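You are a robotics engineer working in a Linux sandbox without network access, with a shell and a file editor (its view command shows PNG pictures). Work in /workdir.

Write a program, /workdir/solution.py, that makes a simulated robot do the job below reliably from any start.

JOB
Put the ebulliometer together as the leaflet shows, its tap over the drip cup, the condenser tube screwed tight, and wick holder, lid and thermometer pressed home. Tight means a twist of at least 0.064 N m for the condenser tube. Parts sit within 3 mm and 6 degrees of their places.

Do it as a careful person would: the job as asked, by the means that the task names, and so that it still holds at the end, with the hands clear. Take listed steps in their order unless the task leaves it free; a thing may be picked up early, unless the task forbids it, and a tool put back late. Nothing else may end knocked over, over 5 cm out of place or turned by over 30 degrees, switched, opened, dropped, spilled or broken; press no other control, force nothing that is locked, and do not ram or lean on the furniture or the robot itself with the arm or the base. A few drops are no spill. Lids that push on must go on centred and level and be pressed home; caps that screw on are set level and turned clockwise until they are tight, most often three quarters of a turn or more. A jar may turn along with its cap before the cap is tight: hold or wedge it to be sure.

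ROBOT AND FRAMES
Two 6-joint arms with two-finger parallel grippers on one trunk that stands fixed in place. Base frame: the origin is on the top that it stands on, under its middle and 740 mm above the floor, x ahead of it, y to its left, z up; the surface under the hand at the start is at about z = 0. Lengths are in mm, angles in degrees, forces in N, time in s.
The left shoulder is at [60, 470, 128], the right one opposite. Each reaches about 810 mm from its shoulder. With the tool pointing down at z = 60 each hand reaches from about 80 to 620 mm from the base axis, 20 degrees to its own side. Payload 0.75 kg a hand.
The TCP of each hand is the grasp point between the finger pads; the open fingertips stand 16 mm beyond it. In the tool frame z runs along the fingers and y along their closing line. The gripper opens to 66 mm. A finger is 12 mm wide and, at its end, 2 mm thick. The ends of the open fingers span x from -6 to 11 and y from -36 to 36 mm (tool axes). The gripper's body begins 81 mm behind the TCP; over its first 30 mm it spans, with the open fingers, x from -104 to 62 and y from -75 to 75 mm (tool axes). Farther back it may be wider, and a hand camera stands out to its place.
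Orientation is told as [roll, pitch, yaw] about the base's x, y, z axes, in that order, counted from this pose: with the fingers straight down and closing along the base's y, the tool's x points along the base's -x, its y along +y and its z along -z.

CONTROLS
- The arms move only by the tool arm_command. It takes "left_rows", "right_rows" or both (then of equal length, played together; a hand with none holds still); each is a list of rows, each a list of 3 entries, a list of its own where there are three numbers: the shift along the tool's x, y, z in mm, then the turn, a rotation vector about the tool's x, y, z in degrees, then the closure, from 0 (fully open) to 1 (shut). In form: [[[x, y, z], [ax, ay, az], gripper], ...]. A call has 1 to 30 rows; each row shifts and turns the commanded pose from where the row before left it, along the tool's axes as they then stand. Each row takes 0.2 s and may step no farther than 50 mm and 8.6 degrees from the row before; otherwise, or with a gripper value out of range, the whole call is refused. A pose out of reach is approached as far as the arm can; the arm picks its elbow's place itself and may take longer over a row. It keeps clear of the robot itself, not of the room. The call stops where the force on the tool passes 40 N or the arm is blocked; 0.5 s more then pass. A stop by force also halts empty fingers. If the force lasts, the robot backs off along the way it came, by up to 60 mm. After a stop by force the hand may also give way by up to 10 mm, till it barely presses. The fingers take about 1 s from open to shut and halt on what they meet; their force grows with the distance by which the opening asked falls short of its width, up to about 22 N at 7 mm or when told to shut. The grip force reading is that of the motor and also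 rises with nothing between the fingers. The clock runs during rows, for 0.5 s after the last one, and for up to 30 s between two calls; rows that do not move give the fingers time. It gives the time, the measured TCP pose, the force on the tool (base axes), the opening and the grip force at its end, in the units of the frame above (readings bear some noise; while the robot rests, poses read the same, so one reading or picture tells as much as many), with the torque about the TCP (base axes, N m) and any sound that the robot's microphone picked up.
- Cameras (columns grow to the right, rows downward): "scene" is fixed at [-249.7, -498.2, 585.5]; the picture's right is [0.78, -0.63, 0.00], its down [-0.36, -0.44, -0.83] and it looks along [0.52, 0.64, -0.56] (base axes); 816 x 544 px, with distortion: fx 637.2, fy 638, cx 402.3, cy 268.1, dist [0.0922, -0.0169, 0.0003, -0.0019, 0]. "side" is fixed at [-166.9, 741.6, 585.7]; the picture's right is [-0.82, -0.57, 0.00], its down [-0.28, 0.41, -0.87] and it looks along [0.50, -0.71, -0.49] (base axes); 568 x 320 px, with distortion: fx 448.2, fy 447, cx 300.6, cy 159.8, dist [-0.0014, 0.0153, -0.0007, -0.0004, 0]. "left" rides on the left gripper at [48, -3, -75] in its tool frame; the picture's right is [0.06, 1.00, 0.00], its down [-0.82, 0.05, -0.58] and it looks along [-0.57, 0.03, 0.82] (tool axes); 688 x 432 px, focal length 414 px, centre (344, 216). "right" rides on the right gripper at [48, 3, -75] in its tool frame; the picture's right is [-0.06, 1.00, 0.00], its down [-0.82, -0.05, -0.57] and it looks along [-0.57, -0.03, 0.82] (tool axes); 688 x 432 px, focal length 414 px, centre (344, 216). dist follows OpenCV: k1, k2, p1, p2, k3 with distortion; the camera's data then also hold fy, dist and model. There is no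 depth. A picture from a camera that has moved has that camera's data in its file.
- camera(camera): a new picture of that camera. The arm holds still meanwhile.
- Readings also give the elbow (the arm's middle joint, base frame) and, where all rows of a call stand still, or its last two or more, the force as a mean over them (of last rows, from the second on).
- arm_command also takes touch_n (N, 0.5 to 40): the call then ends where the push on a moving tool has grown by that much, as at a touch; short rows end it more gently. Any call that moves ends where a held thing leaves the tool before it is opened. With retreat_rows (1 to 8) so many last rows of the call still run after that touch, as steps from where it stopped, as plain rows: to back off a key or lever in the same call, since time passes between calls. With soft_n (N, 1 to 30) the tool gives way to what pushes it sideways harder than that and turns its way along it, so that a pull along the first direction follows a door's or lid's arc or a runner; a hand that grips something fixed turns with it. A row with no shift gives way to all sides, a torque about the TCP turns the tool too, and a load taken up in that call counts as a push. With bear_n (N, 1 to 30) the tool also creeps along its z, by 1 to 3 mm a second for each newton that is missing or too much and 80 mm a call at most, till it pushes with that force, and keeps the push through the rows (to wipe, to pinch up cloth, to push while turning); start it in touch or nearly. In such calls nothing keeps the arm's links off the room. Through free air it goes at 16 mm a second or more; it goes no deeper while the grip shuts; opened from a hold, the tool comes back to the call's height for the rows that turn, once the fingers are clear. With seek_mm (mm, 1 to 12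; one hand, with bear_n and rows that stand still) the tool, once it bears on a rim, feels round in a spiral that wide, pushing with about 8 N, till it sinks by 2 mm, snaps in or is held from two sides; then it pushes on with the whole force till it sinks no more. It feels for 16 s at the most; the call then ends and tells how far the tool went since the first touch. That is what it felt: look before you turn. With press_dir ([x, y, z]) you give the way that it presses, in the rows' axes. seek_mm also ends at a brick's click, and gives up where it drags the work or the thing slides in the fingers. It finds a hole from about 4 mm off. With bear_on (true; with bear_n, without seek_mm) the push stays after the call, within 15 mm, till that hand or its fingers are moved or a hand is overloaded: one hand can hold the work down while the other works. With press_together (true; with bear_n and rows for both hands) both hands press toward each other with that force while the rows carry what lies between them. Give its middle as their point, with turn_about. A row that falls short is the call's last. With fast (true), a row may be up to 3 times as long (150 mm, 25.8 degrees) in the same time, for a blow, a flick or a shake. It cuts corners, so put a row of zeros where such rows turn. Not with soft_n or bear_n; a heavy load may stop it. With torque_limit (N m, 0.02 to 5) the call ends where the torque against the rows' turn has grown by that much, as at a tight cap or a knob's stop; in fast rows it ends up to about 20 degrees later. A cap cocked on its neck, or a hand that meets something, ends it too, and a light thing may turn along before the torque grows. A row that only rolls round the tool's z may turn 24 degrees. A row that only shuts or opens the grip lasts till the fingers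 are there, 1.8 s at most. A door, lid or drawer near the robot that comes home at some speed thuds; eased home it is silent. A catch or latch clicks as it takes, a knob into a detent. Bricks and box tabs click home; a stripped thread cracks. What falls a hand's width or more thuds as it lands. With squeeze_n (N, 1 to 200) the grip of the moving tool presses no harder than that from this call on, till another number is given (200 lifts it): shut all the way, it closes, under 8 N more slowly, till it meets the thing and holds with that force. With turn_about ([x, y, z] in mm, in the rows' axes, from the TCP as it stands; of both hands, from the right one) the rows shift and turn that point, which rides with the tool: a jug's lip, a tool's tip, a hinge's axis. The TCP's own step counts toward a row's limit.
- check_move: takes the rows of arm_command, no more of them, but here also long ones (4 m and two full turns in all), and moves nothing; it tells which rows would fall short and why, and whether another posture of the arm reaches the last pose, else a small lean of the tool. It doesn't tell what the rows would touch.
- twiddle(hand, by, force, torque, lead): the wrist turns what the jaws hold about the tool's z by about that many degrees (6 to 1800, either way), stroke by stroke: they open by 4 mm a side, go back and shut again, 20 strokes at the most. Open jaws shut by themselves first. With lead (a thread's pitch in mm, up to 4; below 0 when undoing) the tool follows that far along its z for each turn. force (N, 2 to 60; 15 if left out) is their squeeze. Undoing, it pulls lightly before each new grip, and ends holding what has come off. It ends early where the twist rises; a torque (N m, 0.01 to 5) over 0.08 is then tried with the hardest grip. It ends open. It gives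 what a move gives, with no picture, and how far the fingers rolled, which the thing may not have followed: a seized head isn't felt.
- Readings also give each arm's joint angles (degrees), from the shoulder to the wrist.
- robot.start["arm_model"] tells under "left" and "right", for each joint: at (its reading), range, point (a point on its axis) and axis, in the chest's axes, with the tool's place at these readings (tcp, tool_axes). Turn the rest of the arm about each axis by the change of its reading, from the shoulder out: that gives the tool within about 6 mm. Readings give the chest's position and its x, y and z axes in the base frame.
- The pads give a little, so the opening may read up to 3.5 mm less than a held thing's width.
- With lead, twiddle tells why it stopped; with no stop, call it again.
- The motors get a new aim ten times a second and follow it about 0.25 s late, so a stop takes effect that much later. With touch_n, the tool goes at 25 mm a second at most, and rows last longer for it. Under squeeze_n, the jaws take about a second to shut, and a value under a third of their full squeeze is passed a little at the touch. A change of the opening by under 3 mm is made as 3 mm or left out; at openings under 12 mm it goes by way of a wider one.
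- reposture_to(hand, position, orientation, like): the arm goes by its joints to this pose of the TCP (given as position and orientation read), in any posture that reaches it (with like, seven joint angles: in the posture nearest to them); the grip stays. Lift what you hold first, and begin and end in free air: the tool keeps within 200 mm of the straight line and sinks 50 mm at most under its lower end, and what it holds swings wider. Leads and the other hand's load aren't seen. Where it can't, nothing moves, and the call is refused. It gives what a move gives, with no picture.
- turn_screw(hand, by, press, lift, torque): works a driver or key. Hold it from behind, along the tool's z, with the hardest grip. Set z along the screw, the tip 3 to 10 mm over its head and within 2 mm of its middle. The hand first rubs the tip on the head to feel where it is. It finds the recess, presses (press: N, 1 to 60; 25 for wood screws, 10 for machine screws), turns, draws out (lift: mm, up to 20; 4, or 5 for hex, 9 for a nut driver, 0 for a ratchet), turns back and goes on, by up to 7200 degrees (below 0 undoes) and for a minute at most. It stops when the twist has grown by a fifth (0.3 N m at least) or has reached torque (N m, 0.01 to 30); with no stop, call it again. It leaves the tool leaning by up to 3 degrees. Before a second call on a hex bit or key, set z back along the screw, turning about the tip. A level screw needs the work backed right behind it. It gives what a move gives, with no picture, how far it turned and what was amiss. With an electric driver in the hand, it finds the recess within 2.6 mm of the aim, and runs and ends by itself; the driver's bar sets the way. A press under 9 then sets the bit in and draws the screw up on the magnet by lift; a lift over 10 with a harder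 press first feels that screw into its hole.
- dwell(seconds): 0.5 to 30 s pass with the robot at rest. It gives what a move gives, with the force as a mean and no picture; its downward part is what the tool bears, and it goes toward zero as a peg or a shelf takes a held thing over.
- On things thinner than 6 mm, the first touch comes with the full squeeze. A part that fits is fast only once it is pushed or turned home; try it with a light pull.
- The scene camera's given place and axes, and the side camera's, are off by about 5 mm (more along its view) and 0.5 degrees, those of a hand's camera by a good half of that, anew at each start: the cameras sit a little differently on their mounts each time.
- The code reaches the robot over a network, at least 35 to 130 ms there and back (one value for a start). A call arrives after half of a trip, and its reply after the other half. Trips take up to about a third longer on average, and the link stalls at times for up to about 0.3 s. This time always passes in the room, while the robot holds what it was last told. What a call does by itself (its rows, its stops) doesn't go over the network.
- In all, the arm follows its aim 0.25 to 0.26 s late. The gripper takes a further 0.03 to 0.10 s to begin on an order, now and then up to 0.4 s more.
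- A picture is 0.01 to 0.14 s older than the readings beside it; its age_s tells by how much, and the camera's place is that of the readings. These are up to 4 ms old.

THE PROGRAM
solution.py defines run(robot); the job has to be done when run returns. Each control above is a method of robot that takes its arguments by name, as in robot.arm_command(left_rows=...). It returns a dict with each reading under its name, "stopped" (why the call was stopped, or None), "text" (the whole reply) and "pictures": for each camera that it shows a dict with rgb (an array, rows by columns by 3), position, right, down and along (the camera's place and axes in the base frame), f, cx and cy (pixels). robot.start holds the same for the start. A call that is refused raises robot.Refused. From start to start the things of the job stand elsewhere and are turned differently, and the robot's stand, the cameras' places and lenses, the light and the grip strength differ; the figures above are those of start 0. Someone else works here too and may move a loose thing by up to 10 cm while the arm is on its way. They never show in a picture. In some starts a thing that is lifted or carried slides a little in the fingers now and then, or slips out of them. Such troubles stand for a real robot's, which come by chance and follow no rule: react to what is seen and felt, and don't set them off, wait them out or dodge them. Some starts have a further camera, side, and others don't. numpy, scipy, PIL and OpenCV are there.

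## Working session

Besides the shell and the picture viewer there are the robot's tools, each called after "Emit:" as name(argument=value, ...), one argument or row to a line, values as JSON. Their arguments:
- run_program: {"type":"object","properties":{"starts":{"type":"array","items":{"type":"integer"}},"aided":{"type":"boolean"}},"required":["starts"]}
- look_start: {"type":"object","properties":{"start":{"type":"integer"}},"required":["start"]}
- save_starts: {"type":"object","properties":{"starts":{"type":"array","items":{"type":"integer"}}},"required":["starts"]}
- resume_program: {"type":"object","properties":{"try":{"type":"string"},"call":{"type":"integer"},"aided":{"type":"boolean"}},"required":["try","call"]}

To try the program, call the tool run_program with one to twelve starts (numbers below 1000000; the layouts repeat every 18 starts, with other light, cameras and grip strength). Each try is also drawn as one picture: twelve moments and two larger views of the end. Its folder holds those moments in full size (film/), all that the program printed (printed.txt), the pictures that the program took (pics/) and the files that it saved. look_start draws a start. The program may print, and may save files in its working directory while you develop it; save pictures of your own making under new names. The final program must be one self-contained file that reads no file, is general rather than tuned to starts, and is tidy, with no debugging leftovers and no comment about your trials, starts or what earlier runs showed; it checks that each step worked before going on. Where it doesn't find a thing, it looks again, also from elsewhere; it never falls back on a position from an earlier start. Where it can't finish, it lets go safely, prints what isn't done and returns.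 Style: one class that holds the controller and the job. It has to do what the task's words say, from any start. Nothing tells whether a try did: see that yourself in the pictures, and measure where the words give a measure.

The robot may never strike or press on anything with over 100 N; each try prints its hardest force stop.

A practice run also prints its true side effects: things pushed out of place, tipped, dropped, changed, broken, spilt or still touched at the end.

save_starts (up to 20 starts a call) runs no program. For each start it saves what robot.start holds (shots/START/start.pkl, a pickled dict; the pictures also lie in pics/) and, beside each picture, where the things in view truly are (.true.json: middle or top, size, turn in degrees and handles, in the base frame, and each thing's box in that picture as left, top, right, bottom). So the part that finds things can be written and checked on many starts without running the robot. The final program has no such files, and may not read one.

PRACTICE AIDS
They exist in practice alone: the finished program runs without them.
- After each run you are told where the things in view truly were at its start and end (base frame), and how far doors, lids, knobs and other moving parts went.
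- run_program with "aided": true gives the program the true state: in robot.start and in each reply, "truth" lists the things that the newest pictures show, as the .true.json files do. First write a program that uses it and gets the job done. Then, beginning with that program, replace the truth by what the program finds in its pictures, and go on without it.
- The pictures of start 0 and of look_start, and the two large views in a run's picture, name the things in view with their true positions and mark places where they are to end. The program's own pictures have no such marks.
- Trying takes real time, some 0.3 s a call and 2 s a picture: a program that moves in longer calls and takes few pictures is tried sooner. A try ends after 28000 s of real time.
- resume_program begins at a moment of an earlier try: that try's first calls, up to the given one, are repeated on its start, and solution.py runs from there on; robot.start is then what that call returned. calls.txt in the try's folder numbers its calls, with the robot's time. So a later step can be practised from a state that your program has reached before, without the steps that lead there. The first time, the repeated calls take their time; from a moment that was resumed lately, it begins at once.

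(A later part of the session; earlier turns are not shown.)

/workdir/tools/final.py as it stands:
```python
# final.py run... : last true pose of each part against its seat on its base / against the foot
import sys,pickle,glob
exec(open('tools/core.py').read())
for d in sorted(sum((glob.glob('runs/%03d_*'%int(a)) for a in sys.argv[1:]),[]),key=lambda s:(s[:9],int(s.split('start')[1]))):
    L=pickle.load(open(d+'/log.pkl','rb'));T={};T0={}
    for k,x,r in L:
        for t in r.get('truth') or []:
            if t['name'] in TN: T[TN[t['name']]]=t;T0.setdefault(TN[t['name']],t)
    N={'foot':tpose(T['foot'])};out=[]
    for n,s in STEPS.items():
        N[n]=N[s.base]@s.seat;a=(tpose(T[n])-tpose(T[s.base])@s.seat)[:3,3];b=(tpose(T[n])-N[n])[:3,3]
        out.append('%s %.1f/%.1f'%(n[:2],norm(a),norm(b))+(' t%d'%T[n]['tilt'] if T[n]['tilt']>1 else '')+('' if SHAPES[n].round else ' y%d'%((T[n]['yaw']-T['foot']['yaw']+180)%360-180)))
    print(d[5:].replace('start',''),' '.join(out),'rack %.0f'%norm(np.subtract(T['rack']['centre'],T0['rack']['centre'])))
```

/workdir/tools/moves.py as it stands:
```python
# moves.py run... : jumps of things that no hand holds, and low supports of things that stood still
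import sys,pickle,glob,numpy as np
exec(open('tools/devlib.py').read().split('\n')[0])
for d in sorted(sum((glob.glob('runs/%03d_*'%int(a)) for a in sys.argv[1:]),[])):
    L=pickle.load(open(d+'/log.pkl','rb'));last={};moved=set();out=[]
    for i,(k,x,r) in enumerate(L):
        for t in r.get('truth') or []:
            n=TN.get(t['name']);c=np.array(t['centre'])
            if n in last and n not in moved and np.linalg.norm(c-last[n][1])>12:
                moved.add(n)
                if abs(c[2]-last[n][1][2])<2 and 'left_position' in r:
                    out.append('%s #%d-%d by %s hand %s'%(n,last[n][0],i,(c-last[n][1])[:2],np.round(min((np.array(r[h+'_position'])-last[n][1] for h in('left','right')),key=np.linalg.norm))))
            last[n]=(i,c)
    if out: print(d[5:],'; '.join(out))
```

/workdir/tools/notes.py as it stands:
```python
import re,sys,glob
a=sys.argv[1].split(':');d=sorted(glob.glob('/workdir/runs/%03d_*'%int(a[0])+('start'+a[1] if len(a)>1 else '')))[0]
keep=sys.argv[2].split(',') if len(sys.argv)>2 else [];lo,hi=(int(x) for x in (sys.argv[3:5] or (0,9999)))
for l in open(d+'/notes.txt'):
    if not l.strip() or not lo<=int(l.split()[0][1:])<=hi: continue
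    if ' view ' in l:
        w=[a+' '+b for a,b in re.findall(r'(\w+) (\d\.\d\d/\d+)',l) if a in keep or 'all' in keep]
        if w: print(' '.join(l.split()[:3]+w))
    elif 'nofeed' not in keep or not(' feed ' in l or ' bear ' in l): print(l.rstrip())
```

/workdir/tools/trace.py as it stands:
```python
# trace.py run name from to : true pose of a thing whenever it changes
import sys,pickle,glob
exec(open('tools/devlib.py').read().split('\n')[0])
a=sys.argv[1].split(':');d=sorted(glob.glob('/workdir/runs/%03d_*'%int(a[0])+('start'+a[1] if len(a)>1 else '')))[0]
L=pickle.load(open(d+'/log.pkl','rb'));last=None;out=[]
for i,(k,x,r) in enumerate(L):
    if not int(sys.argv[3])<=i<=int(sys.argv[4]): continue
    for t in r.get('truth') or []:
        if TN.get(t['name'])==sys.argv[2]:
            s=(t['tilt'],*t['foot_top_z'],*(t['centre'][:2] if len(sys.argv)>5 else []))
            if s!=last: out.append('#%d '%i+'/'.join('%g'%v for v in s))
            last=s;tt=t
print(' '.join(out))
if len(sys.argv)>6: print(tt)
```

Emit:
run_program(
  starts=[15,16,17,19,21,22,23,24,27,28,31,32],
  aided=true,
)

```text
start 15: the program ran to its end; ended at 925 s after 555 calls; force stops 0; side effects: none; picture: runs/018_start15/film.png
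truly, at the start (base frame, mm): ebulliometer foot middle [358.0, -147.0, 13.0], turned 0.0 degrees; spirit lamp middle [157.0, 59.0, 17.0], turned -128.0 degrees; slotted chimney middle [228.0, 247.0, 38.0], turned -159.0 degrees; copper boiler middle [436.0, 9.0, 47.0], turned -153.0 degrees; cooling jacket middle [233.0, -517.0, 31.0], turned 46.0 degrees; drip cup middle [375.0, 132.0, 19.0], turned 62.0 degrees; wick holder middle [451.0, -293.0, 38.0], turned -104.0 degrees; condenser tube middle [435.0, -356.0, 74.0], turned -104.0 degrees; jacket lid middle [166.0, -289.0, 7.0], turned 10.0 degrees; thermometer middle [419.0, -419.0, 105.0], turned -104.0 degrees; thermometer holder middle [435.0, -356.0, 17.0], turned -104.0 degrees
truly, at the end (base frame, mm): ebulliometer foot middle [358.0, -147.0, 13.0], turned 0.0 degrees; spirit lamp middle [359.0, -127.0, 32.0], turned -99.0 degrees; slotted chimney middle [359.0, -126.0, 53.0], turned 1.0 degrees; copper boiler middle [360.0, -144.0, 119.0], turned 1.0 degrees; cooling jacket middle [294.0, -520.0, 18.0], turned 87.0 degrees; drip cup middle [359.0, -188.0, 34.0], turned 19.0 degrees; condenser tube middle [347.0, -127.0, 199.0], turned -56.0 degrees; jacket lid middle [166.0, -289.0, 7.0], turned 10.0 degrees; thermometer middle [418.0, -421.0, 105.0], turned -103.0 degrees; thermometer holder middle [433.0, -357.0, 17.0], turned -104.0 degrees
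Trying again: the right arm was stopped: stopped in row 4 (right hand): the held thing left the tool; the commanded pose is now the measured one.
Trying again: the fingers do not hold the jacket.
Trying again: the fingers do not hold the jacket.
Trying again: the jacket is not where it was.
Trying again: the jacket is not where it was.
Not done: fitting the jacket, fitting the lid, fitting the thermometer, setting the tap over the cup.

start 16: the program ran to its end; ended at 968 s after 603 calls; force stops 0; side effects: none; picture: runs/018_start16/film.png
truly, at the start (base frame, mm): ebulliometer foot middle [246.0, 17.0, 13.0], turned 140.0 degrees; spirit lamp middle [243.0, 333.0, 17.0], turned 70.0 degrees; slotted chimney middle [443.0, 21.0, 38.0], turned -106.0 degrees; copper boiler middle [425.0, 167.0, 47.0], turned 138.0 degrees; cooling jacket middle [222.0, -149.0, 31.0], turned 41.0 degrees; drip cup middle [232.0, 197.0, 19.0], turned 26.0 degrees; wick holder middle [344.0, -287.0, 38.0], turned -66.0 degrees; condenser tube middle [370.0, -346.0, 74.0], turned -66.0 degrees; jacket lid middle [365.0, -192.0, 7.0], turned -150.0 degrees; thermometer middle [396.0, -406.0, 105.0], turned -66.0 degrees; thermometer holder middle [370.0, -346.0, 17.0], turned -66.0 degrees; ebulliometer leaflet middle [608.0, 23.0, 133.0], turned -91.0 degrees
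truly, at the end (base frame, mm): ebulliometer foot middle [246.0, 17.0, 13.0], turned 140.0 degrees; spirit lamp middle [232.0, 0.0, 32.0], turned -171.0 degrees; slotted chimney middle [232.0, 2.0, 53.0], turned 138.0 degrees; copper boiler middle [245.0, 16.0, 119.0], turned 140.0 degrees; cooling jacket middle [243.0, -5.0, 204.0], turned -41.0 degrees; drip cup middle [272.0, 48.0, 34.0], turned 77.0 degrees; wick holder middle [232.0, 0.0, 53.0], turned 112.0 degrees; condenser tube middle [243.0, -6.0, 199.0], turned 95.0 degrees; jacket lid middle [243.0, -5.0, 234.0], turned -40.0 degrees; thermometer middle [220.0, 14.0, 236.0], turned 94.0 degrees; thermometer holder middle [369.0, -346.0, 17.0], turned -66.0 degrees
Trying again: the boiler is not where it was.
The ebulliometer is assembled.

start 17: the program ran to its end; ended at 713 s after 471 calls; force stops 0; side effects: none; picture: runs/018_start17/film.png
truly, at the start (base frame, mm): ebulliometer foot middle [345.0, 58.0, 13.0], turned -179.0 degrees; spirit lamp middle [516.0, 288.0, 17.0], turned 105.0 degrees; slotted chimney middle [20.0, 203.0, 38.0], turned 121.0 degrees; copper boiler middle [301.0, 392.0, 47.0], turned 104.0 degrees; cooling jacket middle [108.0, 155.0, 31.0], turned -140.0 degrees; drip cup middle [385.0, 210.0, 19.0], turned 15.0 degrees; wick holder middle [394.0, -73.0, 38.0], turned -101.0 degrees; condenser tube middle [382.0, -137.0, 74.0], turned -101.0 degrees; jacket lid middle [135.0, -144.0, 7.0], turned -117.0 degrees; thermometer middle [370.0, -201.0, 105.0], turned -101.0 degrees; thermometer holder middle [382.0, -137.0, 17.0], turned -101.0 degrees; ebulliometer leaflet middle [569.0, -10.0, 133.0], turned -95.0 degrees
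truly, at the end (base frame, mm): ebulliometer foot middle [345.0, 58.0, 13.0], turned -179.0 degrees; spirit lamp middle [347.0, 38.0, 32.0], turned 70.0 degrees; slotted chimney middle [344.0, 37.0, 53.0], turned 179.0 degrees; copper boiler middle [344.0, 56.0, 119.0], turned -179.0 degrees; cooling jacket middle [108.0, 155.0, 31.0], turned -140.0 degrees; drip cup middle [345.0, 99.0, 34.0], turned -106.0 degrees; wick holder middle [347.0, 38.0, 53.0], turned -44.0 degrees; condenser tube middle [357.0, 39.0, 199.0], turned -74.0 degrees; jacket lid middle [135.0, -144.0, 7.0], turned -117.0 degrees; thermometer middle [370.0, -201.0, 105.0], turned -101.0 degrees
Trying again: the boiler is not where it was.
Trying again: the way leads out of reach.
Trying again: the way leads out of reach.
Trying again: the way leads out of reach.
Trying again: the way leads out of reach.
Trying again: the way leads out of reach.
Trying again: the way leads out of reach.
Not done: screwing the tube tight, fitting the jacket, fitting the lid, fitting the thermometer, setting the tap over the cup.

start 19: the program ran to its end; ended at 898 s after 583 calls; force stops 0; side effects: none; picture: runs/018_start19/film.png
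truly, at the start (base frame, mm): ebulliometer foot middle [266.0, -19.0, 13.0], turned -29.0 degrees; spirit lamp middle [238.0, 314.0, 17.0], turned -177.0 degrees; slotted chimney middle [199.0, 225.0, 38.0], turned 56.0 degrees; copper boiler middle [352.0, 179.0, 47.0], turned -91.0 degrees; cooling jacket middle [101.0, -90.0, 31.0], turned -5.0 degrees; drip cup middle [443.0, 99.0, 19.0], turned -134.0 degrees; wick holder middle [377.0, -225.0, 38.0], turned -85.0 degrees; condenser tube middle [383.0, -289.0, 74.0], turned -85.0 degrees; jacket lid middle [426.0, -133.0, 7.0], turned -74.0 degrees; thermometer middle [389.0, -354.0, 105.0], turned -85.0 degrees; ebulliometer leaflet middle [598.0, 13.0, 133.0], turned -94.0 degrees; thermometer holder middle [383.0, -289.0, 17.0], turned -85.0 degrees
truly, at the end (base frame, mm): ebulliometer foot middle [266.0, -19.0, 13.0], turned -29.0 degrees; spirit lamp middle [276.0, -3.0, 32.0], turned -97.0 degrees; slotted chimney middle [276.0, -2.0, 53.0], turned -32.0 degrees; copper boiler middle [268.0, -18.0, 119.0], turned -29.0 degrees; cooling jacket middle [264.0, 3.0, 204.0], turned -38.0 degrees; drip cup middle [246.0, -58.0, 34.0], turned -153.0 degrees; wick holder middle [276.0, -3.0, 53.0], turned -18.0 degrees; condenser tube middle [265.0, 4.0, 199.0], turned 61.0 degrees; jacket lid middle [264.0, 3.0, 234.0], turned -107.0 degrees; thermometer middle [292.0, -12.0, 236.0], turned -136.0 degrees; thermometer holder middle [382.0, -290.0, 17.0], turned -84.0 degrees
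The ebulliometer is assembled.

start 21: the program ran to its end; ended at 365 s after 216 calls; force stops 0; side effects: none; picture: runs/018_start21/film.png
truly, at the start (base frame, mm): ebulliometer foot middle [86.0, -221.0, 13.0], turned 31.0 degrees; spirit lamp middle [399.0, 134.0, 17.0], turned 35.0 degrees; slotted chimney middle [267.0, 260.0, 38.0], turned -65.0 degrees; copper boiler middle [284.0, 170.0, 47.0], turned 87.0 degrees; cooling jacket middle [398.0, -199.0, 31.0], turned 82.0 degrees; drip cup middle [39.0, 80.0, 19.0], turned 114.0 degrees; wick holder middle [289.0, -172.0, 38.0], turned -94.0 degrees; condenser tube middle [285.0, -237.0, 74.0], turned -94.0 degrees; jacket lid middle [199.0, -60.0, 7.0], turned 53.0 degrees; thermometer middle [281.0, -302.0, 105.0], turned -94.0 degrees; thermometer holder middle [285.0, -237.0, 17.0], turned -94.0 degrees
truly, at the end (base frame, mm): ebulliometer foot middle [86.0, -221.0, 13.0], turned 31.0 degrees; spirit lamp middle [75.0, -205.0, 32.0], turned 10.0 degrees; slotted chimney middle [267.0, 260.0, 38.0], turned -65.0 degrees; copper boiler middle [284.0, 170.0, 47.0], turned 87.0 degrees; cooling jacket middle [398.0, -199.0, 31.0], turned 82.0 degrees; drip cup middle [107.0, -258.0, 34.0], turned -102.0 degrees; wick holder middle [76.0, -205.0, 53.0], turned 121.0 degrees; condenser tube middle [286.0, -238.0, 74.0], turned -94.0 degrees; jacket lid middle [199.0, -60.0, 7.0], turned 53.0 degrees; thermometer middle [282.0, -303.0, 105.0], turned -94.0 degrees; thermometer holder middle [285.0, -238.0, 17.0], turned -94.0 degrees
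Trying again: the left arm finds no free way.
Trying again: the left arm finds no free way.
Trying again: the left arm finds no free way.
Trying again: the left arm finds no free way.
Trying again: the left arm finds no free way.
Trying again: the left arm finds no free way.
Trying again: the left arm finds no free way.
Trying again: the left arm finds no free way.
Trying again: the left arm finds no free way.
Trying again: the left arm finds no free way.
Not done: fitting the chimney, fitting the boiler, fitting the tube, screwing the tube tight, fitting the jacket, fitting the lid, fitting the thermometer, setting the tap over the cup.

start 22: the program ran to its end; ended at 951 s after 617 calls; force stops 0; side effects: none; picture: runs/018_start22/film.png
truly, at the start (base frame, mm): ebulliometer foot middle [298.0, 221.0, 13.0], turned -21.0 degrees; spirit lamp middle [286.0, 70.0, 17.0], turned -8.0 degrees; slotted chimney middle [107.0, 147.0, 38.0], turned 40.0 degrees; copper boiler middle [305.0, 504.0, 47.0], turned 62.0 degrees; cooling jacket middle [48.0, 229.0, 31.0], turned -158.0 degrees; drip cup middle [323.0, 589.0, 19.0], turned -8.0 degrees; wick holder middle [305.0, -87.0, 38.0], turned -80.0 degrees; condenser tube middle [317.0, -151.0, 74.0], turned -80.0 degrees; jacket lid middle [494.0, -184.0, 7.0], turned -27.0 degrees; thermometer middle [328.0, -215.0, 105.0], turned -80.0 degrees; thermometer holder middle [317.0, -151.0, 17.0], turned -80.0 degrees; ebulliometer leaflet middle [532.0, 300.0, 133.0], turned -88.0 degrees
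truly, at the end (base frame, mm): ebulliometer foot middle [298.0, 221.0, 13.0], turned -21.0 degrees; spirit lamp middle [306.0, 238.0, 32.0], turned -155.0 degrees; slotted chimney middle [307.0, 239.0, 53.0], turned -23.0 degrees; copper boiler middle [299.0, 223.0, 119.0], turned -23.0 degrees; cooling jacket middle [295.0, 243.0, 204.0], turned -34.0 degrees; drip cup middle [284.0, 181.0, 34.0], turned 115.0 degrees; wick holder middle [306.0, 239.0, 53.0], turned -156.0 degrees; condenser tube middle [294.0, 244.0, 199.0], turned -127.0 degrees; jacket lid middle [295.0, 243.0, 234.0], turned -23.0 degrees; thermometer middle [324.0, 231.0, 236.0], turned -113.0 degrees; ebulliometer leaflet middle [532.0, 300.0, 133.0], turned -88.0 degrees
The ebulliometer is assembled.

start 23: the program ran to its end; ended at 933 s after 580 calls; force stops 0; side effects: none; picture: runs/018_start23/film.png
truly, at the start (base frame, mm): ebulliometer foot middle [200.0, 195.0, 13.0], turned -144.0 degrees; spirit lamp middle [162.0, -1.0, 17.0], turned -122.0 degrees; slotted chimney middle [382.0, 187.0, 38.0], turned -94.0 degrees; copper boiler middle [366.0, 303.0, 47.0], turned -90.0 degrees; cooling jacket middle [386.0, 44.0, 31.0], turned 161.0 degrees; drip cup middle [279.0, 340.0, 19.0], turned 14.0 degrees; wick holder middle [355.0, -49.0, 38.0], turned -108.0 degrees; condenser tube middle [335.0, -110.0, 74.0], turned -108.0 degrees; jacket lid middle [159.0, -236.0, 7.0], turned 103.0 degrees; thermometer middle [315.0, -172.0, 105.0], turned -108.0 degrees; thermometer holder middle [335.0, -110.0, 17.0], turned -108.0 degrees; ebulliometer leaflet middle [598.0, 204.0, 133.0], turned -92.0 degrees
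truly, at the end (base frame, mm): ebulliometer foot middle [201.0, 195.0, 13.0], turned -144.0 degrees; spirit lamp middle [213.0, 178.0, 32.0], turned 47.0 degrees; slotted chimney middle [212.0, 178.0, 53.0], turned -143.0 degrees; copper boiler middle [200.0, 193.0, 119.0], turned -145.0 degrees; cooling jacket middle [221.0, 185.0, 204.0], turned -130.0 degrees; drip cup middle [176.0, 227.0, 34.0], turned 21.0 degrees; wick holder middle [213.0, 178.0, 53.0], turned -157.0 degrees; condenser tube middle [221.0, 186.0, 199.0], turned -125.0 degrees; jacket lid middle [221.0, 185.0, 234.0], turned 72.0 degrees; thermometer middle [194.0, 168.0, 236.0], turned -162.0 degrees
The ebulliometer is assembled.

start 24: the program ran to its end; ended at 952 s after 594 calls; force stops 0; side effects: none; picture: runs/018_start24/film.png
truly, at the start (base frame, mm): ebulliometer foot middle [295.0, 37.0, 13.0], turned -137.0 degrees; spirit lamp middle [423.0, 199.0, 17.0], turned 101.0 degrees; slotted chimney middle [246.0, 241.0, 38.0], turned -15.0 degrees; copper boiler middle [255.0, 372.0, 47.0], turned 102.0 degrees; cooling jacket middle [81.0, -23.0, 31.0], turned -88.0 degrees; drip cup middle [136.0, 275.0, 19.0], turned -112.0 degrees; wick holder middle [280.0, -117.0, 38.0], turned -104.0 degrees; condenser tube middle [264.0, -180.0, 74.0], turned -104.0 degrees; jacket lid middle [461.0, -220.0, 7.0], turned 84.0 degrees; thermometer middle [248.0, -243.0, 105.0], turned -104.0 degrees; thermometer holder middle [264.0, -180.0, 17.0], turned -104.0 degrees; ebulliometer leaflet middle [619.0, 125.0, 133.0], turned -82.0 degrees
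truly, at the end (base frame, mm): ebulliometer foot middle [295.0, 37.0, 13.0], turned -137.0 degrees; spirit lamp middle [311.0, 23.0, 32.0], turned 21.0 degrees; slotted chimney middle [309.0, 22.0, 53.0], turned -139.0 degrees; copper boiler middle [296.0, 35.0, 119.0], turned -137.0 degrees; cooling jacket middle [317.0, 32.0, 204.0], turned -145.0 degrees; drip cup middle [268.0, 66.0, 34.0], turned -167.0 degrees; wick holder middle [311.0, 23.0, 53.0], turned 45.0 degrees; condenser tube middle [317.0, 32.0, 199.0], turned -49.0 degrees; jacket lid middle [317.0, 32.0, 234.0], turned 83.0 degrees; thermometer middle [294.0, 11.0, 236.0], turned 164.0 degrees
The ebulliometer is assembled.

start 27: the program ran to its end; ended at 924 s after 591 calls; force stops 0; side effects: none; picture: runs/018_start27/film.png
truly, at the start (base frame, mm): ebulliometer foot middle [203.0, -34.0, 13.0], turned 110.0 degrees; spirit lamp middle [54.0, -184.0, 17.0], turned -1.0 degrees; slotted chimney middle [256.0, 244.0, 38.0], turned -171.0 degrees; copper boiler middle [377.0, 271.0, 47.0], turned 18.0 degrees; cooling jacket middle [214.0, -244.0, 31.0], turned 128.0 degrees; drip cup middle [165.0, 331.0, 19.0], turned 82.0 degrees; wick holder middle [416.0, -60.0, 38.0], turned -108.0 degrees; condenser tube middle [396.0, -122.0, 74.0], turned -108.0 degrees; jacket lid middle [118.0, 105.0, 7.0], turned 73.0 degrees; thermometer middle [376.0, -184.0, 105.0], turned -108.0 degrees; thermometer holder middle [396.0, -122.0, 17.0], turned -108.0 degrees; ebulliometer leaflet middle [572.0, -83.0, 133.0], turned -87.0 degrees
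truly, at the end (base frame, mm): ebulliometer foot middle [203.0, -34.0, 13.0], turned 110.0 degrees; spirit lamp middle [186.0, -39.0, 32.0], turned -64.0 degrees; slotted chimney middle [184.0, -40.0, 53.0], turned 107.0 degrees; copper boiler middle [202.0, -33.0, 119.0], turned 110.0 degrees; cooling jacket middle [190.0, -51.0, 204.0], turned -103.0 degrees; drip cup middle [243.0, -20.0, 34.0], turned 156.0 degrees; condenser tube middle [190.0, -51.0, 199.0], turned 35.0 degrees; jacket lid middle [190.0, -51.0, 234.0], turned 162.0 degrees; thermometer middle [179.0, -22.0, 236.0], turned -99.0 degrees
The ebulliometer is assembled.

start 28: the program ran to its end; ended at 921 s after 568 calls; force stops 0; side effects: none; picture: runs/018_start28/film.png
truly, at the start (base frame, mm): ebulliometer foot middle [209.0, -12.0, 13.0], turned -78.0 degrees; spirit lamp middle [139.0, -154.0, 17.0], turned -45.0 degrees; slotted chimney middle [206.0, 252.0, 38.0], turned -92.0 degrees; copper boiler middle [361.0, 270.0, 47.0], turned 107.0 degrees; cooling jacket middle [296.0, -211.0, 31.0], turned -161.0 degrees; drip cup middle [397.0, 169.0, 19.0], turned -96.0 degrees; wick holder middle [405.0, -125.0, 38.0], turned -101.0 degrees; condenser tube middle [393.0, -189.0, 74.0], turned -101.0 degrees; jacket lid middle [346.0, -35.0, 7.0], turned -87.0 degrees; thermometer middle [381.0, -252.0, 105.0], turned -101.0 degrees; thermometer holder middle [393.0, -189.0, 17.0], turned -101.0 degrees; ebulliometer leaflet middle [565.0, 62.0, 133.0], turned -94.0 degrees
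truly, at the end (base frame, mm): ebulliometer foot middle [209.0, -12.0, 13.0], turned -78.0 degrees; spirit lamp middle [227.0, -7.0, 32.0], turned -126.0 degrees; slotted chimney middle [230.0, -8.0, 53.0], turned -78.0 degrees; copper boiler middle [212.0, -11.0, 119.0], turned -78.0 degrees; cooling jacket middle [227.0, 6.0, 204.0], turned -54.0 degrees; drip cup middle [169.0, -22.0, 34.0], turned 162.0 degrees; wick holder middle [227.0, -7.0, 53.0], turned 74.0 degrees; condenser tube middle [226.0, 5.0, 199.0], turned 43.0 degrees; jacket lid middle [227.0, 6.0, 234.0], turned -143.0 degrees; thermometer middle [233.0, -26.0, 236.0], turned 40.0 degrees
The ebulliometer is assembled.

start 31: the program ran to its end; ended at 896 s after 586 calls; force stops 0; side effects: none; picture: runs/018_start31/film.png
truly, at the start (base frame, mm): ebulliometer foot middle [181.0, -122.0, 13.0], turned 73.0 degrees; spirit lamp middle [163.0, 40.0, 17.0], turned -149.0 degrees; slotted chimney middle [214.0, 261.0, 38.0], turned 157.0 degrees; copper boiler middle [374.0, 17.0, 47.0], turned -165.0 degrees; cooling jacket middle [227.0, -448.0, 31.0], turned 134.0 degrees; drip cup middle [458.0, 177.0, 19.0], turned 153.0 degrees; wick holder middle [384.0, -194.0, 38.0], turned -106.0 degrees; condenser tube middle [366.0, -257.0, 74.0], turned -106.0 degrees; jacket lid middle [288.0, 6.0, 7.0], turned -109.0 degrees; thermometer middle [348.0, -319.0, 105.0], turned -106.0 degrees; thermometer holder middle [366.0, -257.0, 17.0], turned -106.0 degrees; ebulliometer leaflet middle [632.0, -149.0, 133.0], turned -100.0 degrees
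truly, at the end (base frame, mm): ebulliometer foot middle [182.0, -122.0, 13.0], turned 73.0 degrees; spirit lamp middle [162.0, -117.0, 32.0], turned -73.0 degrees; slotted chimney middle [163.0, -115.0, 53.0], turned 74.0 degrees; copper boiler middle [180.0, -120.0, 119.0], turned 73.0 degrees; cooling jacket middle [160.0, -127.0, 204.0], turned 116.0 degrees; drip cup middle [220.0, -134.0, 34.0], turned 74.0 degrees; wick holder middle [162.0, -117.0, 53.0], turned 91.0 degrees; condenser tube middle [160.0, -128.0, 199.0], turned 47.0 degrees; jacket lid middle [160.0, -127.0, 234.0], turned -142.0 degrees; thermometer middle [170.0, -97.0, 236.0], turned -76.0 degrees; thermometer holder middle [364.0, -260.0, 17.0], turned -106.0 degrees
The ebulliometer is assembled.

start 32: the program ran to its end; ended at 869 s after 581 calls; force stops 0; side effects: none; picture: runs/018_start32/film.png
truly, at the start (base frame, mm): ebulliometer foot middle [267.0, -84.0, 13.0], turned -179.0 degrees; spirit lamp middle [184.0, 40.0, 17.0], turned -154.0 degrees; slotted chimney middle [107.0, 211.0, 38.0], turned -150.0 degrees; copper boiler middle [332.0, 178.0, 47.0], turned -139.0 degrees; cooling jacket middle [116.0, -231.0, 31.0], turned 41.0 degrees; drip cup middle [441.0, 178.0, 19.0], turned 105.0 degrees; wick holder middle [418.0, -213.0, 38.0], turned -116.0 degrees; condenser tube middle [390.0, -272.0, 74.0], turned -116.0 degrees; jacket lid middle [273.0, -267.0, 7.0], turned 78.0 degrees; thermometer middle [361.0, -330.0, 105.0], turned -116.0 degrees; thermometer holder middle [390.0, -272.0, 17.0], turned -116.0 degrees; ebulliometer leaflet middle [644.0, 12.0, 133.0], turned -85.0 degrees
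truly, at the end (base frame, mm): ebulliometer foot middle [267.0, -84.0, 13.0], turned -179.0 degrees; spirit lamp middle [267.0, -103.0, 32.0], turned -110.0 degrees; slotted chimney middle [267.0, -103.0, 53.0], turned -178.0 degrees; copper boiler middle [266.0, -84.0, 119.0], turned -178.0 degrees; cooling jacket middle [280.0, -101.0, 204.0], turned 142.0 degrees; drip cup middle [265.0, -42.0, 34.0], turned 101.0 degrees; wick holder middle [267.0, -103.0, 53.0], turned 65.0 degrees; condenser tube middle [280.0, -101.0, 199.0], turned 45.0 degrees; jacket lid middle [280.0, -101.0, 234.0], turned 158.0 degrees; thermometer middle [248.0, -102.0, 236.0], turned 19.0 degrees; thermometer holder middle [389.0, -274.0, 17.0], turned -116.0 degrees
The ebulliometer is assembled.
```

```bash
cd /workdir && export OMP_NUM_THREADS=1; python3 tools/final.py 18 | cut -c1-150 | grep -v "_15 \|_17 \|_21 "; python3 tools/moves.py 18; python3 tools/trace.py 18:15 jacket 400 560 1; python3 tools/notes.py 18:15 nofeed 400 560 | cut -c1-130; python3 tools/notes.py 18:17 nofeed 350 420 | cut -c1-140; python3 tools/notes.py 18:21 nofeed 195 216 | head -8| cut -c1-140; grep -h " tap " runs/018_*/notes.txt | sed 's/.*yaw//' | tr '\n' ';'
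```

```text
018_16 la 2.1/2.1 cu 1.6/1.6 wi 0.0/2.1 ch 1.2/1.2 y-2 bo 2.3/1.6 y0 tu 1.3/0.7 ja 1.0/1.7 li 0.3/1.7 th 1.3/1.4 rack 1
018_19 la 1.6/1.6 cu 2.3/2.3 wi 0.0/1.6 ch 0.6/0.6 y-3 bo 1.2/1.7 y0 tu 0.9/1.1 ja 1.4/1.8 li 0.3/1.8 th 1.0/1.4 rack 1
018_22 la 1.9/1.9 cu 1.3/1.3 wi 1.0/1.1 ch 2.0/2.0 y-2 bo 1.4/1.1 y-2 tu 0.6/1.1 ja 1.4/2.4 li 0.3/2.4 th 1.0/2.2 rack 0
018_23 la 0.9/0.9 cu 2.0/2.0 wi 0.0/0.9 ch 1.1/1.1 y1 bo 2.5/3.0 y-1 tu 0.9/2.3 ja 1.0/2.7 li 0.3/2.7 th 0.5/3.4 rack 4
018_24 la 2.5/2.5 cu 2.4/2.4 wi 0.0/2.5 ch 0.5/0.5 y-2 bo 1.5/1.1 y0 tu 0.7/1.4 ja 0.3/1.4 li 0.3/1.4 th 1.5/1.8 rack 2
018_27 la 2.6/2.6 cu 0.7/0.7 wi 0.0/2.6 ch 0.9/0.9 y-3 bo 2.3/2.7 y0 tu 0.6/2.5 ja 0.3/2.5 li 0.3/2.5 th 1.2/1.7 rack 1
018_28 la 1.8/1.8 cu 1.7/1.7 wi 0.0/1.8 ch 1.4/1.4 y0 bo 1.5/0.4 y0 tu 0.5/0.4 ja 1.4/1.6 li 0.3/1.6 th 0.6/0.7 rack 3
018_31 la 1.3/1.3 cu 2.2/2.2 wi 0.0/1.3 ch 1.2/1.2 y1 bo 0.8/1.4 y0 tu 0.7/1.1 ja 1.0/1.8 li 0.3/1.9 th 0.8/1.9 rack 4
018_32 la 1.1/1.1 cu 1.3/1.3 wi 0.0/1.1 ch 1.1/1.1 y1 bo 2.1/3.1 y1 tu 0.7/2.8 ja 0.3/2.8 li 0.3/2.8 th 0.7/2.4 rack 2
018_start16 boiler #248-249 by [36. 57.] hand [-23.  -8. 120.]
#400 0/0/62/233/-517 #420 0/0/62/232/-517 #421 0/43/105/231/-515 #422 90/-6/42/294/-520
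#400 804s back boiler w[-0.1 -0.6 -0.2] a[0.5 0.3 0.8] sd 1.52 T[ 0.7 -1.  -0.1] tilt 0 yaw -0 [1.11, 0.44, 0.03] F[ 3.9  4.8 -1.3
#408 815s screwed chimney w[1.  0.6 0.3] a[-0.3  0.1 -0.8] sd 1.08 T[1. 1. 0.] tilt 0 yaw 1 [0.97, 0.56, 0.63]
#408 815s screwed boiler w[-0.1 -0.3 -0.1] a[0.4 0.2 1.4] sd 1.15 T[ 0.7 -1.  -0.1] tilt 0 yaw -0 [0.97, 0.56, 0.63]
#408 815s screwed tube w[-0.1 -0.  -0. ] a[-0.1 -0.   0. ] sd 0.73 T[0.3 0.2 0.4] tilt 0 yaw -57 [0.97, 0.56, 0.63]
#408 CHECKPOINT ['foot', 'lamp', 'cup', 'wick', 'chimney', 'boiler', 'tube']
#408 815s plan jacket right lean 30 price 2.6 way [  0.   0. -55.]
#422 STOP stopped in row 4 (right hand): the held thing left the tool; the commanded pose is now the measured one HEARD None
#422 832s TROUBLE  the right arm was stopped: stopped in row 4 (right hand): the held thing left the tool; the commanded pose is n
#482 908s plan jacket right lean 45 price 3.4 way [  0.   0. -55.]
#492 918s TROUBLE  the fingers do not hold the jacket
#506 942s plan jacket right lean 45 price 3.6 way [  0.   0. -55.]
#518 956s TROUBLE  the fingers do not hold the jacket
#532 976s plan jacket right lean 45 price 3.7 way [  0.   0. -55.]
#535 984s TROUBLE  the jacket is not where it was
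#549 1004s plan jacket right lean 45 price 3.3 way [  0.   0. -55.]
#552 1013s TROUBLE  the jacket is not where it was
#358 692s fed tube w[-0.   0.7  4.4] a[0.2 0.1 0. ] sd 1.00 T[0.1 0.3 5.4] tilt 0 yaw 105 F[ 0.4  0.6 10.3] gap 8.4
#368 706s released tube w[-0.1  0.4  4.3] a[-0.   0.1  0. ] sd 0.70 T[-0.4 -0.2  5.4] tilt 0 yaw 104
#368 CHECKPOINT ['foot', 'lamp', 'cup', 'wick', 'chimney', 'boiler', 'tube']
#368 706s plan tube left lean 0 price 17.0 way [ 48.   0. -22.]
#386 727s stroke tube w[-0.1  0.   4.2] a[0.1 0.  0. ] sd 0.71 T[-0.8 -0.1  4.4] tilt 0 yaw -157 [0.03, 134.9]
#394 740s stroke tube w[0.1 0.  3.3] a[-0.   0.1  0. ] sd 0.79 T[-0.9 -1.   3.4] tilt 1 yaw -61 [0.06, 135.7]
#399 754s stroke tube w[0.1 0.  2.1] a[-0.1  0.1  0. ] sd 0.85 T[-0.9 -0.   2.4] tilt 1 yaw 29 [0.07, 134.8]
#404 768s stroke tube w[0.1 0.1 1.1] a[-0. -0.  0.] sd 0.89 T[ 0.8 -0.7  0.4] tilt 0 yaw 122 [0.11, 134.6]
#412 STOP stopped in row 3 (left hand): the torque grew by the amount asked; the commanded pose is now the measured one HEARD None
#412 776s stroke tube w[0.  0.1 0.2] a[ 0.2 -0.   0. ] sd 0.93 T[0.8 0.3 0.4] tilt 0 yaw 105 [-0.05, -114.4]
#413 777s snug tube w[0.  0.1 0.2] a[ 0.2 -0.   0. ] sd 0.93 T[0.2 0.5 0.4] tilt 0 yaw 105 [0.15, -112.9]
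#414 778s snug tube w[0.  0.1 0.2] a[ 0.2 -0.   0. ] sd 0.93 T[ 0.2 -0.5  0.4] tilt 0 yaw 104 [0.22, -110.5]
#415 779s snug tube w[0.  0.1 0.2] a[ 0.2 -0.   0. ] sd 0.93 T[ 0.2 -0.5  0.4] tilt 0 yaw 105 [0.15, -106.8]
#416 780s snug tube w[0.  0.1 0.2] a[ 0.2 -0.   0. ] sd 0.93 T[0.2 0.5 0.4] tilt 0 yaw 105 [0.12, -103.9]
#417 781s snug tube w[0.  0.1 0.2] a[ 0.2 -0.   0. ] sd 0.93 T[0.2 0.5 0.4] tilt 0 yaw 105 [0.18, -101.2]
#418 782s snug tube w[0.  0.1 0.2] a[ 0.2 -0.   0. ] sd 0.93 T[0.5 0.6 0.4] tilt 0 yaw 105 [0.28, -98.8]
#420 784s back boiler w[-1.1  0.4 -0. ] a[  0.2   0.2 -13.8] sd 1.02 T[-0.8  1.4 -0.1] tilt 0 yaw -8 [1.94, -1.24, -14.51] F[-2.1  3.6 -0.3]
#199 493s pressed wick w[-0.   0.9  0. ] a[-0.8  0.3  0. ] sd 1.22 T[0. 0. 0.] tilt 1 yaw 111 F[-1.5 -0.7 24.4] gap 17.5
#214 518s released wick w[ 0.   0.2 -0.2] a[-0.3  0.6  0. ] sd 0.79 T[1. 0. 0.] tilt 0 yaw 111
#214 CHECKPOINT ['foot', 'lamp', 'cup', 'wick']
#214 518s plan chimney left lean 45 price 16.1 way [  0.   0. -55.]
#216 523s TROUBLE  the left arm finds no free way
#216 524s plan chimney left lean 45 price 16.1 way [  0.   0. -55.]
#216 524s TROUBLE  the left arm finds no free way
#216 524s plan chimney left lean 45 price 16.1 way [  0.   0. -55.]
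 2 [0.34, -1.34, -0.74]; 3 [0.79, -0.83, -0.82]; -0 [0.84, -0.36, -0.83]; -2 [1.22, -1.4, -1.29]; 2 [0.41, -1.06, 0.32]; 3 [1.11, -1.13, 0.11]; 0 [0.21, -0.24, -0.84]; -1 [0.94, -0.54, -0.4]; 0 [0.49, -2.25, 1.22];
```

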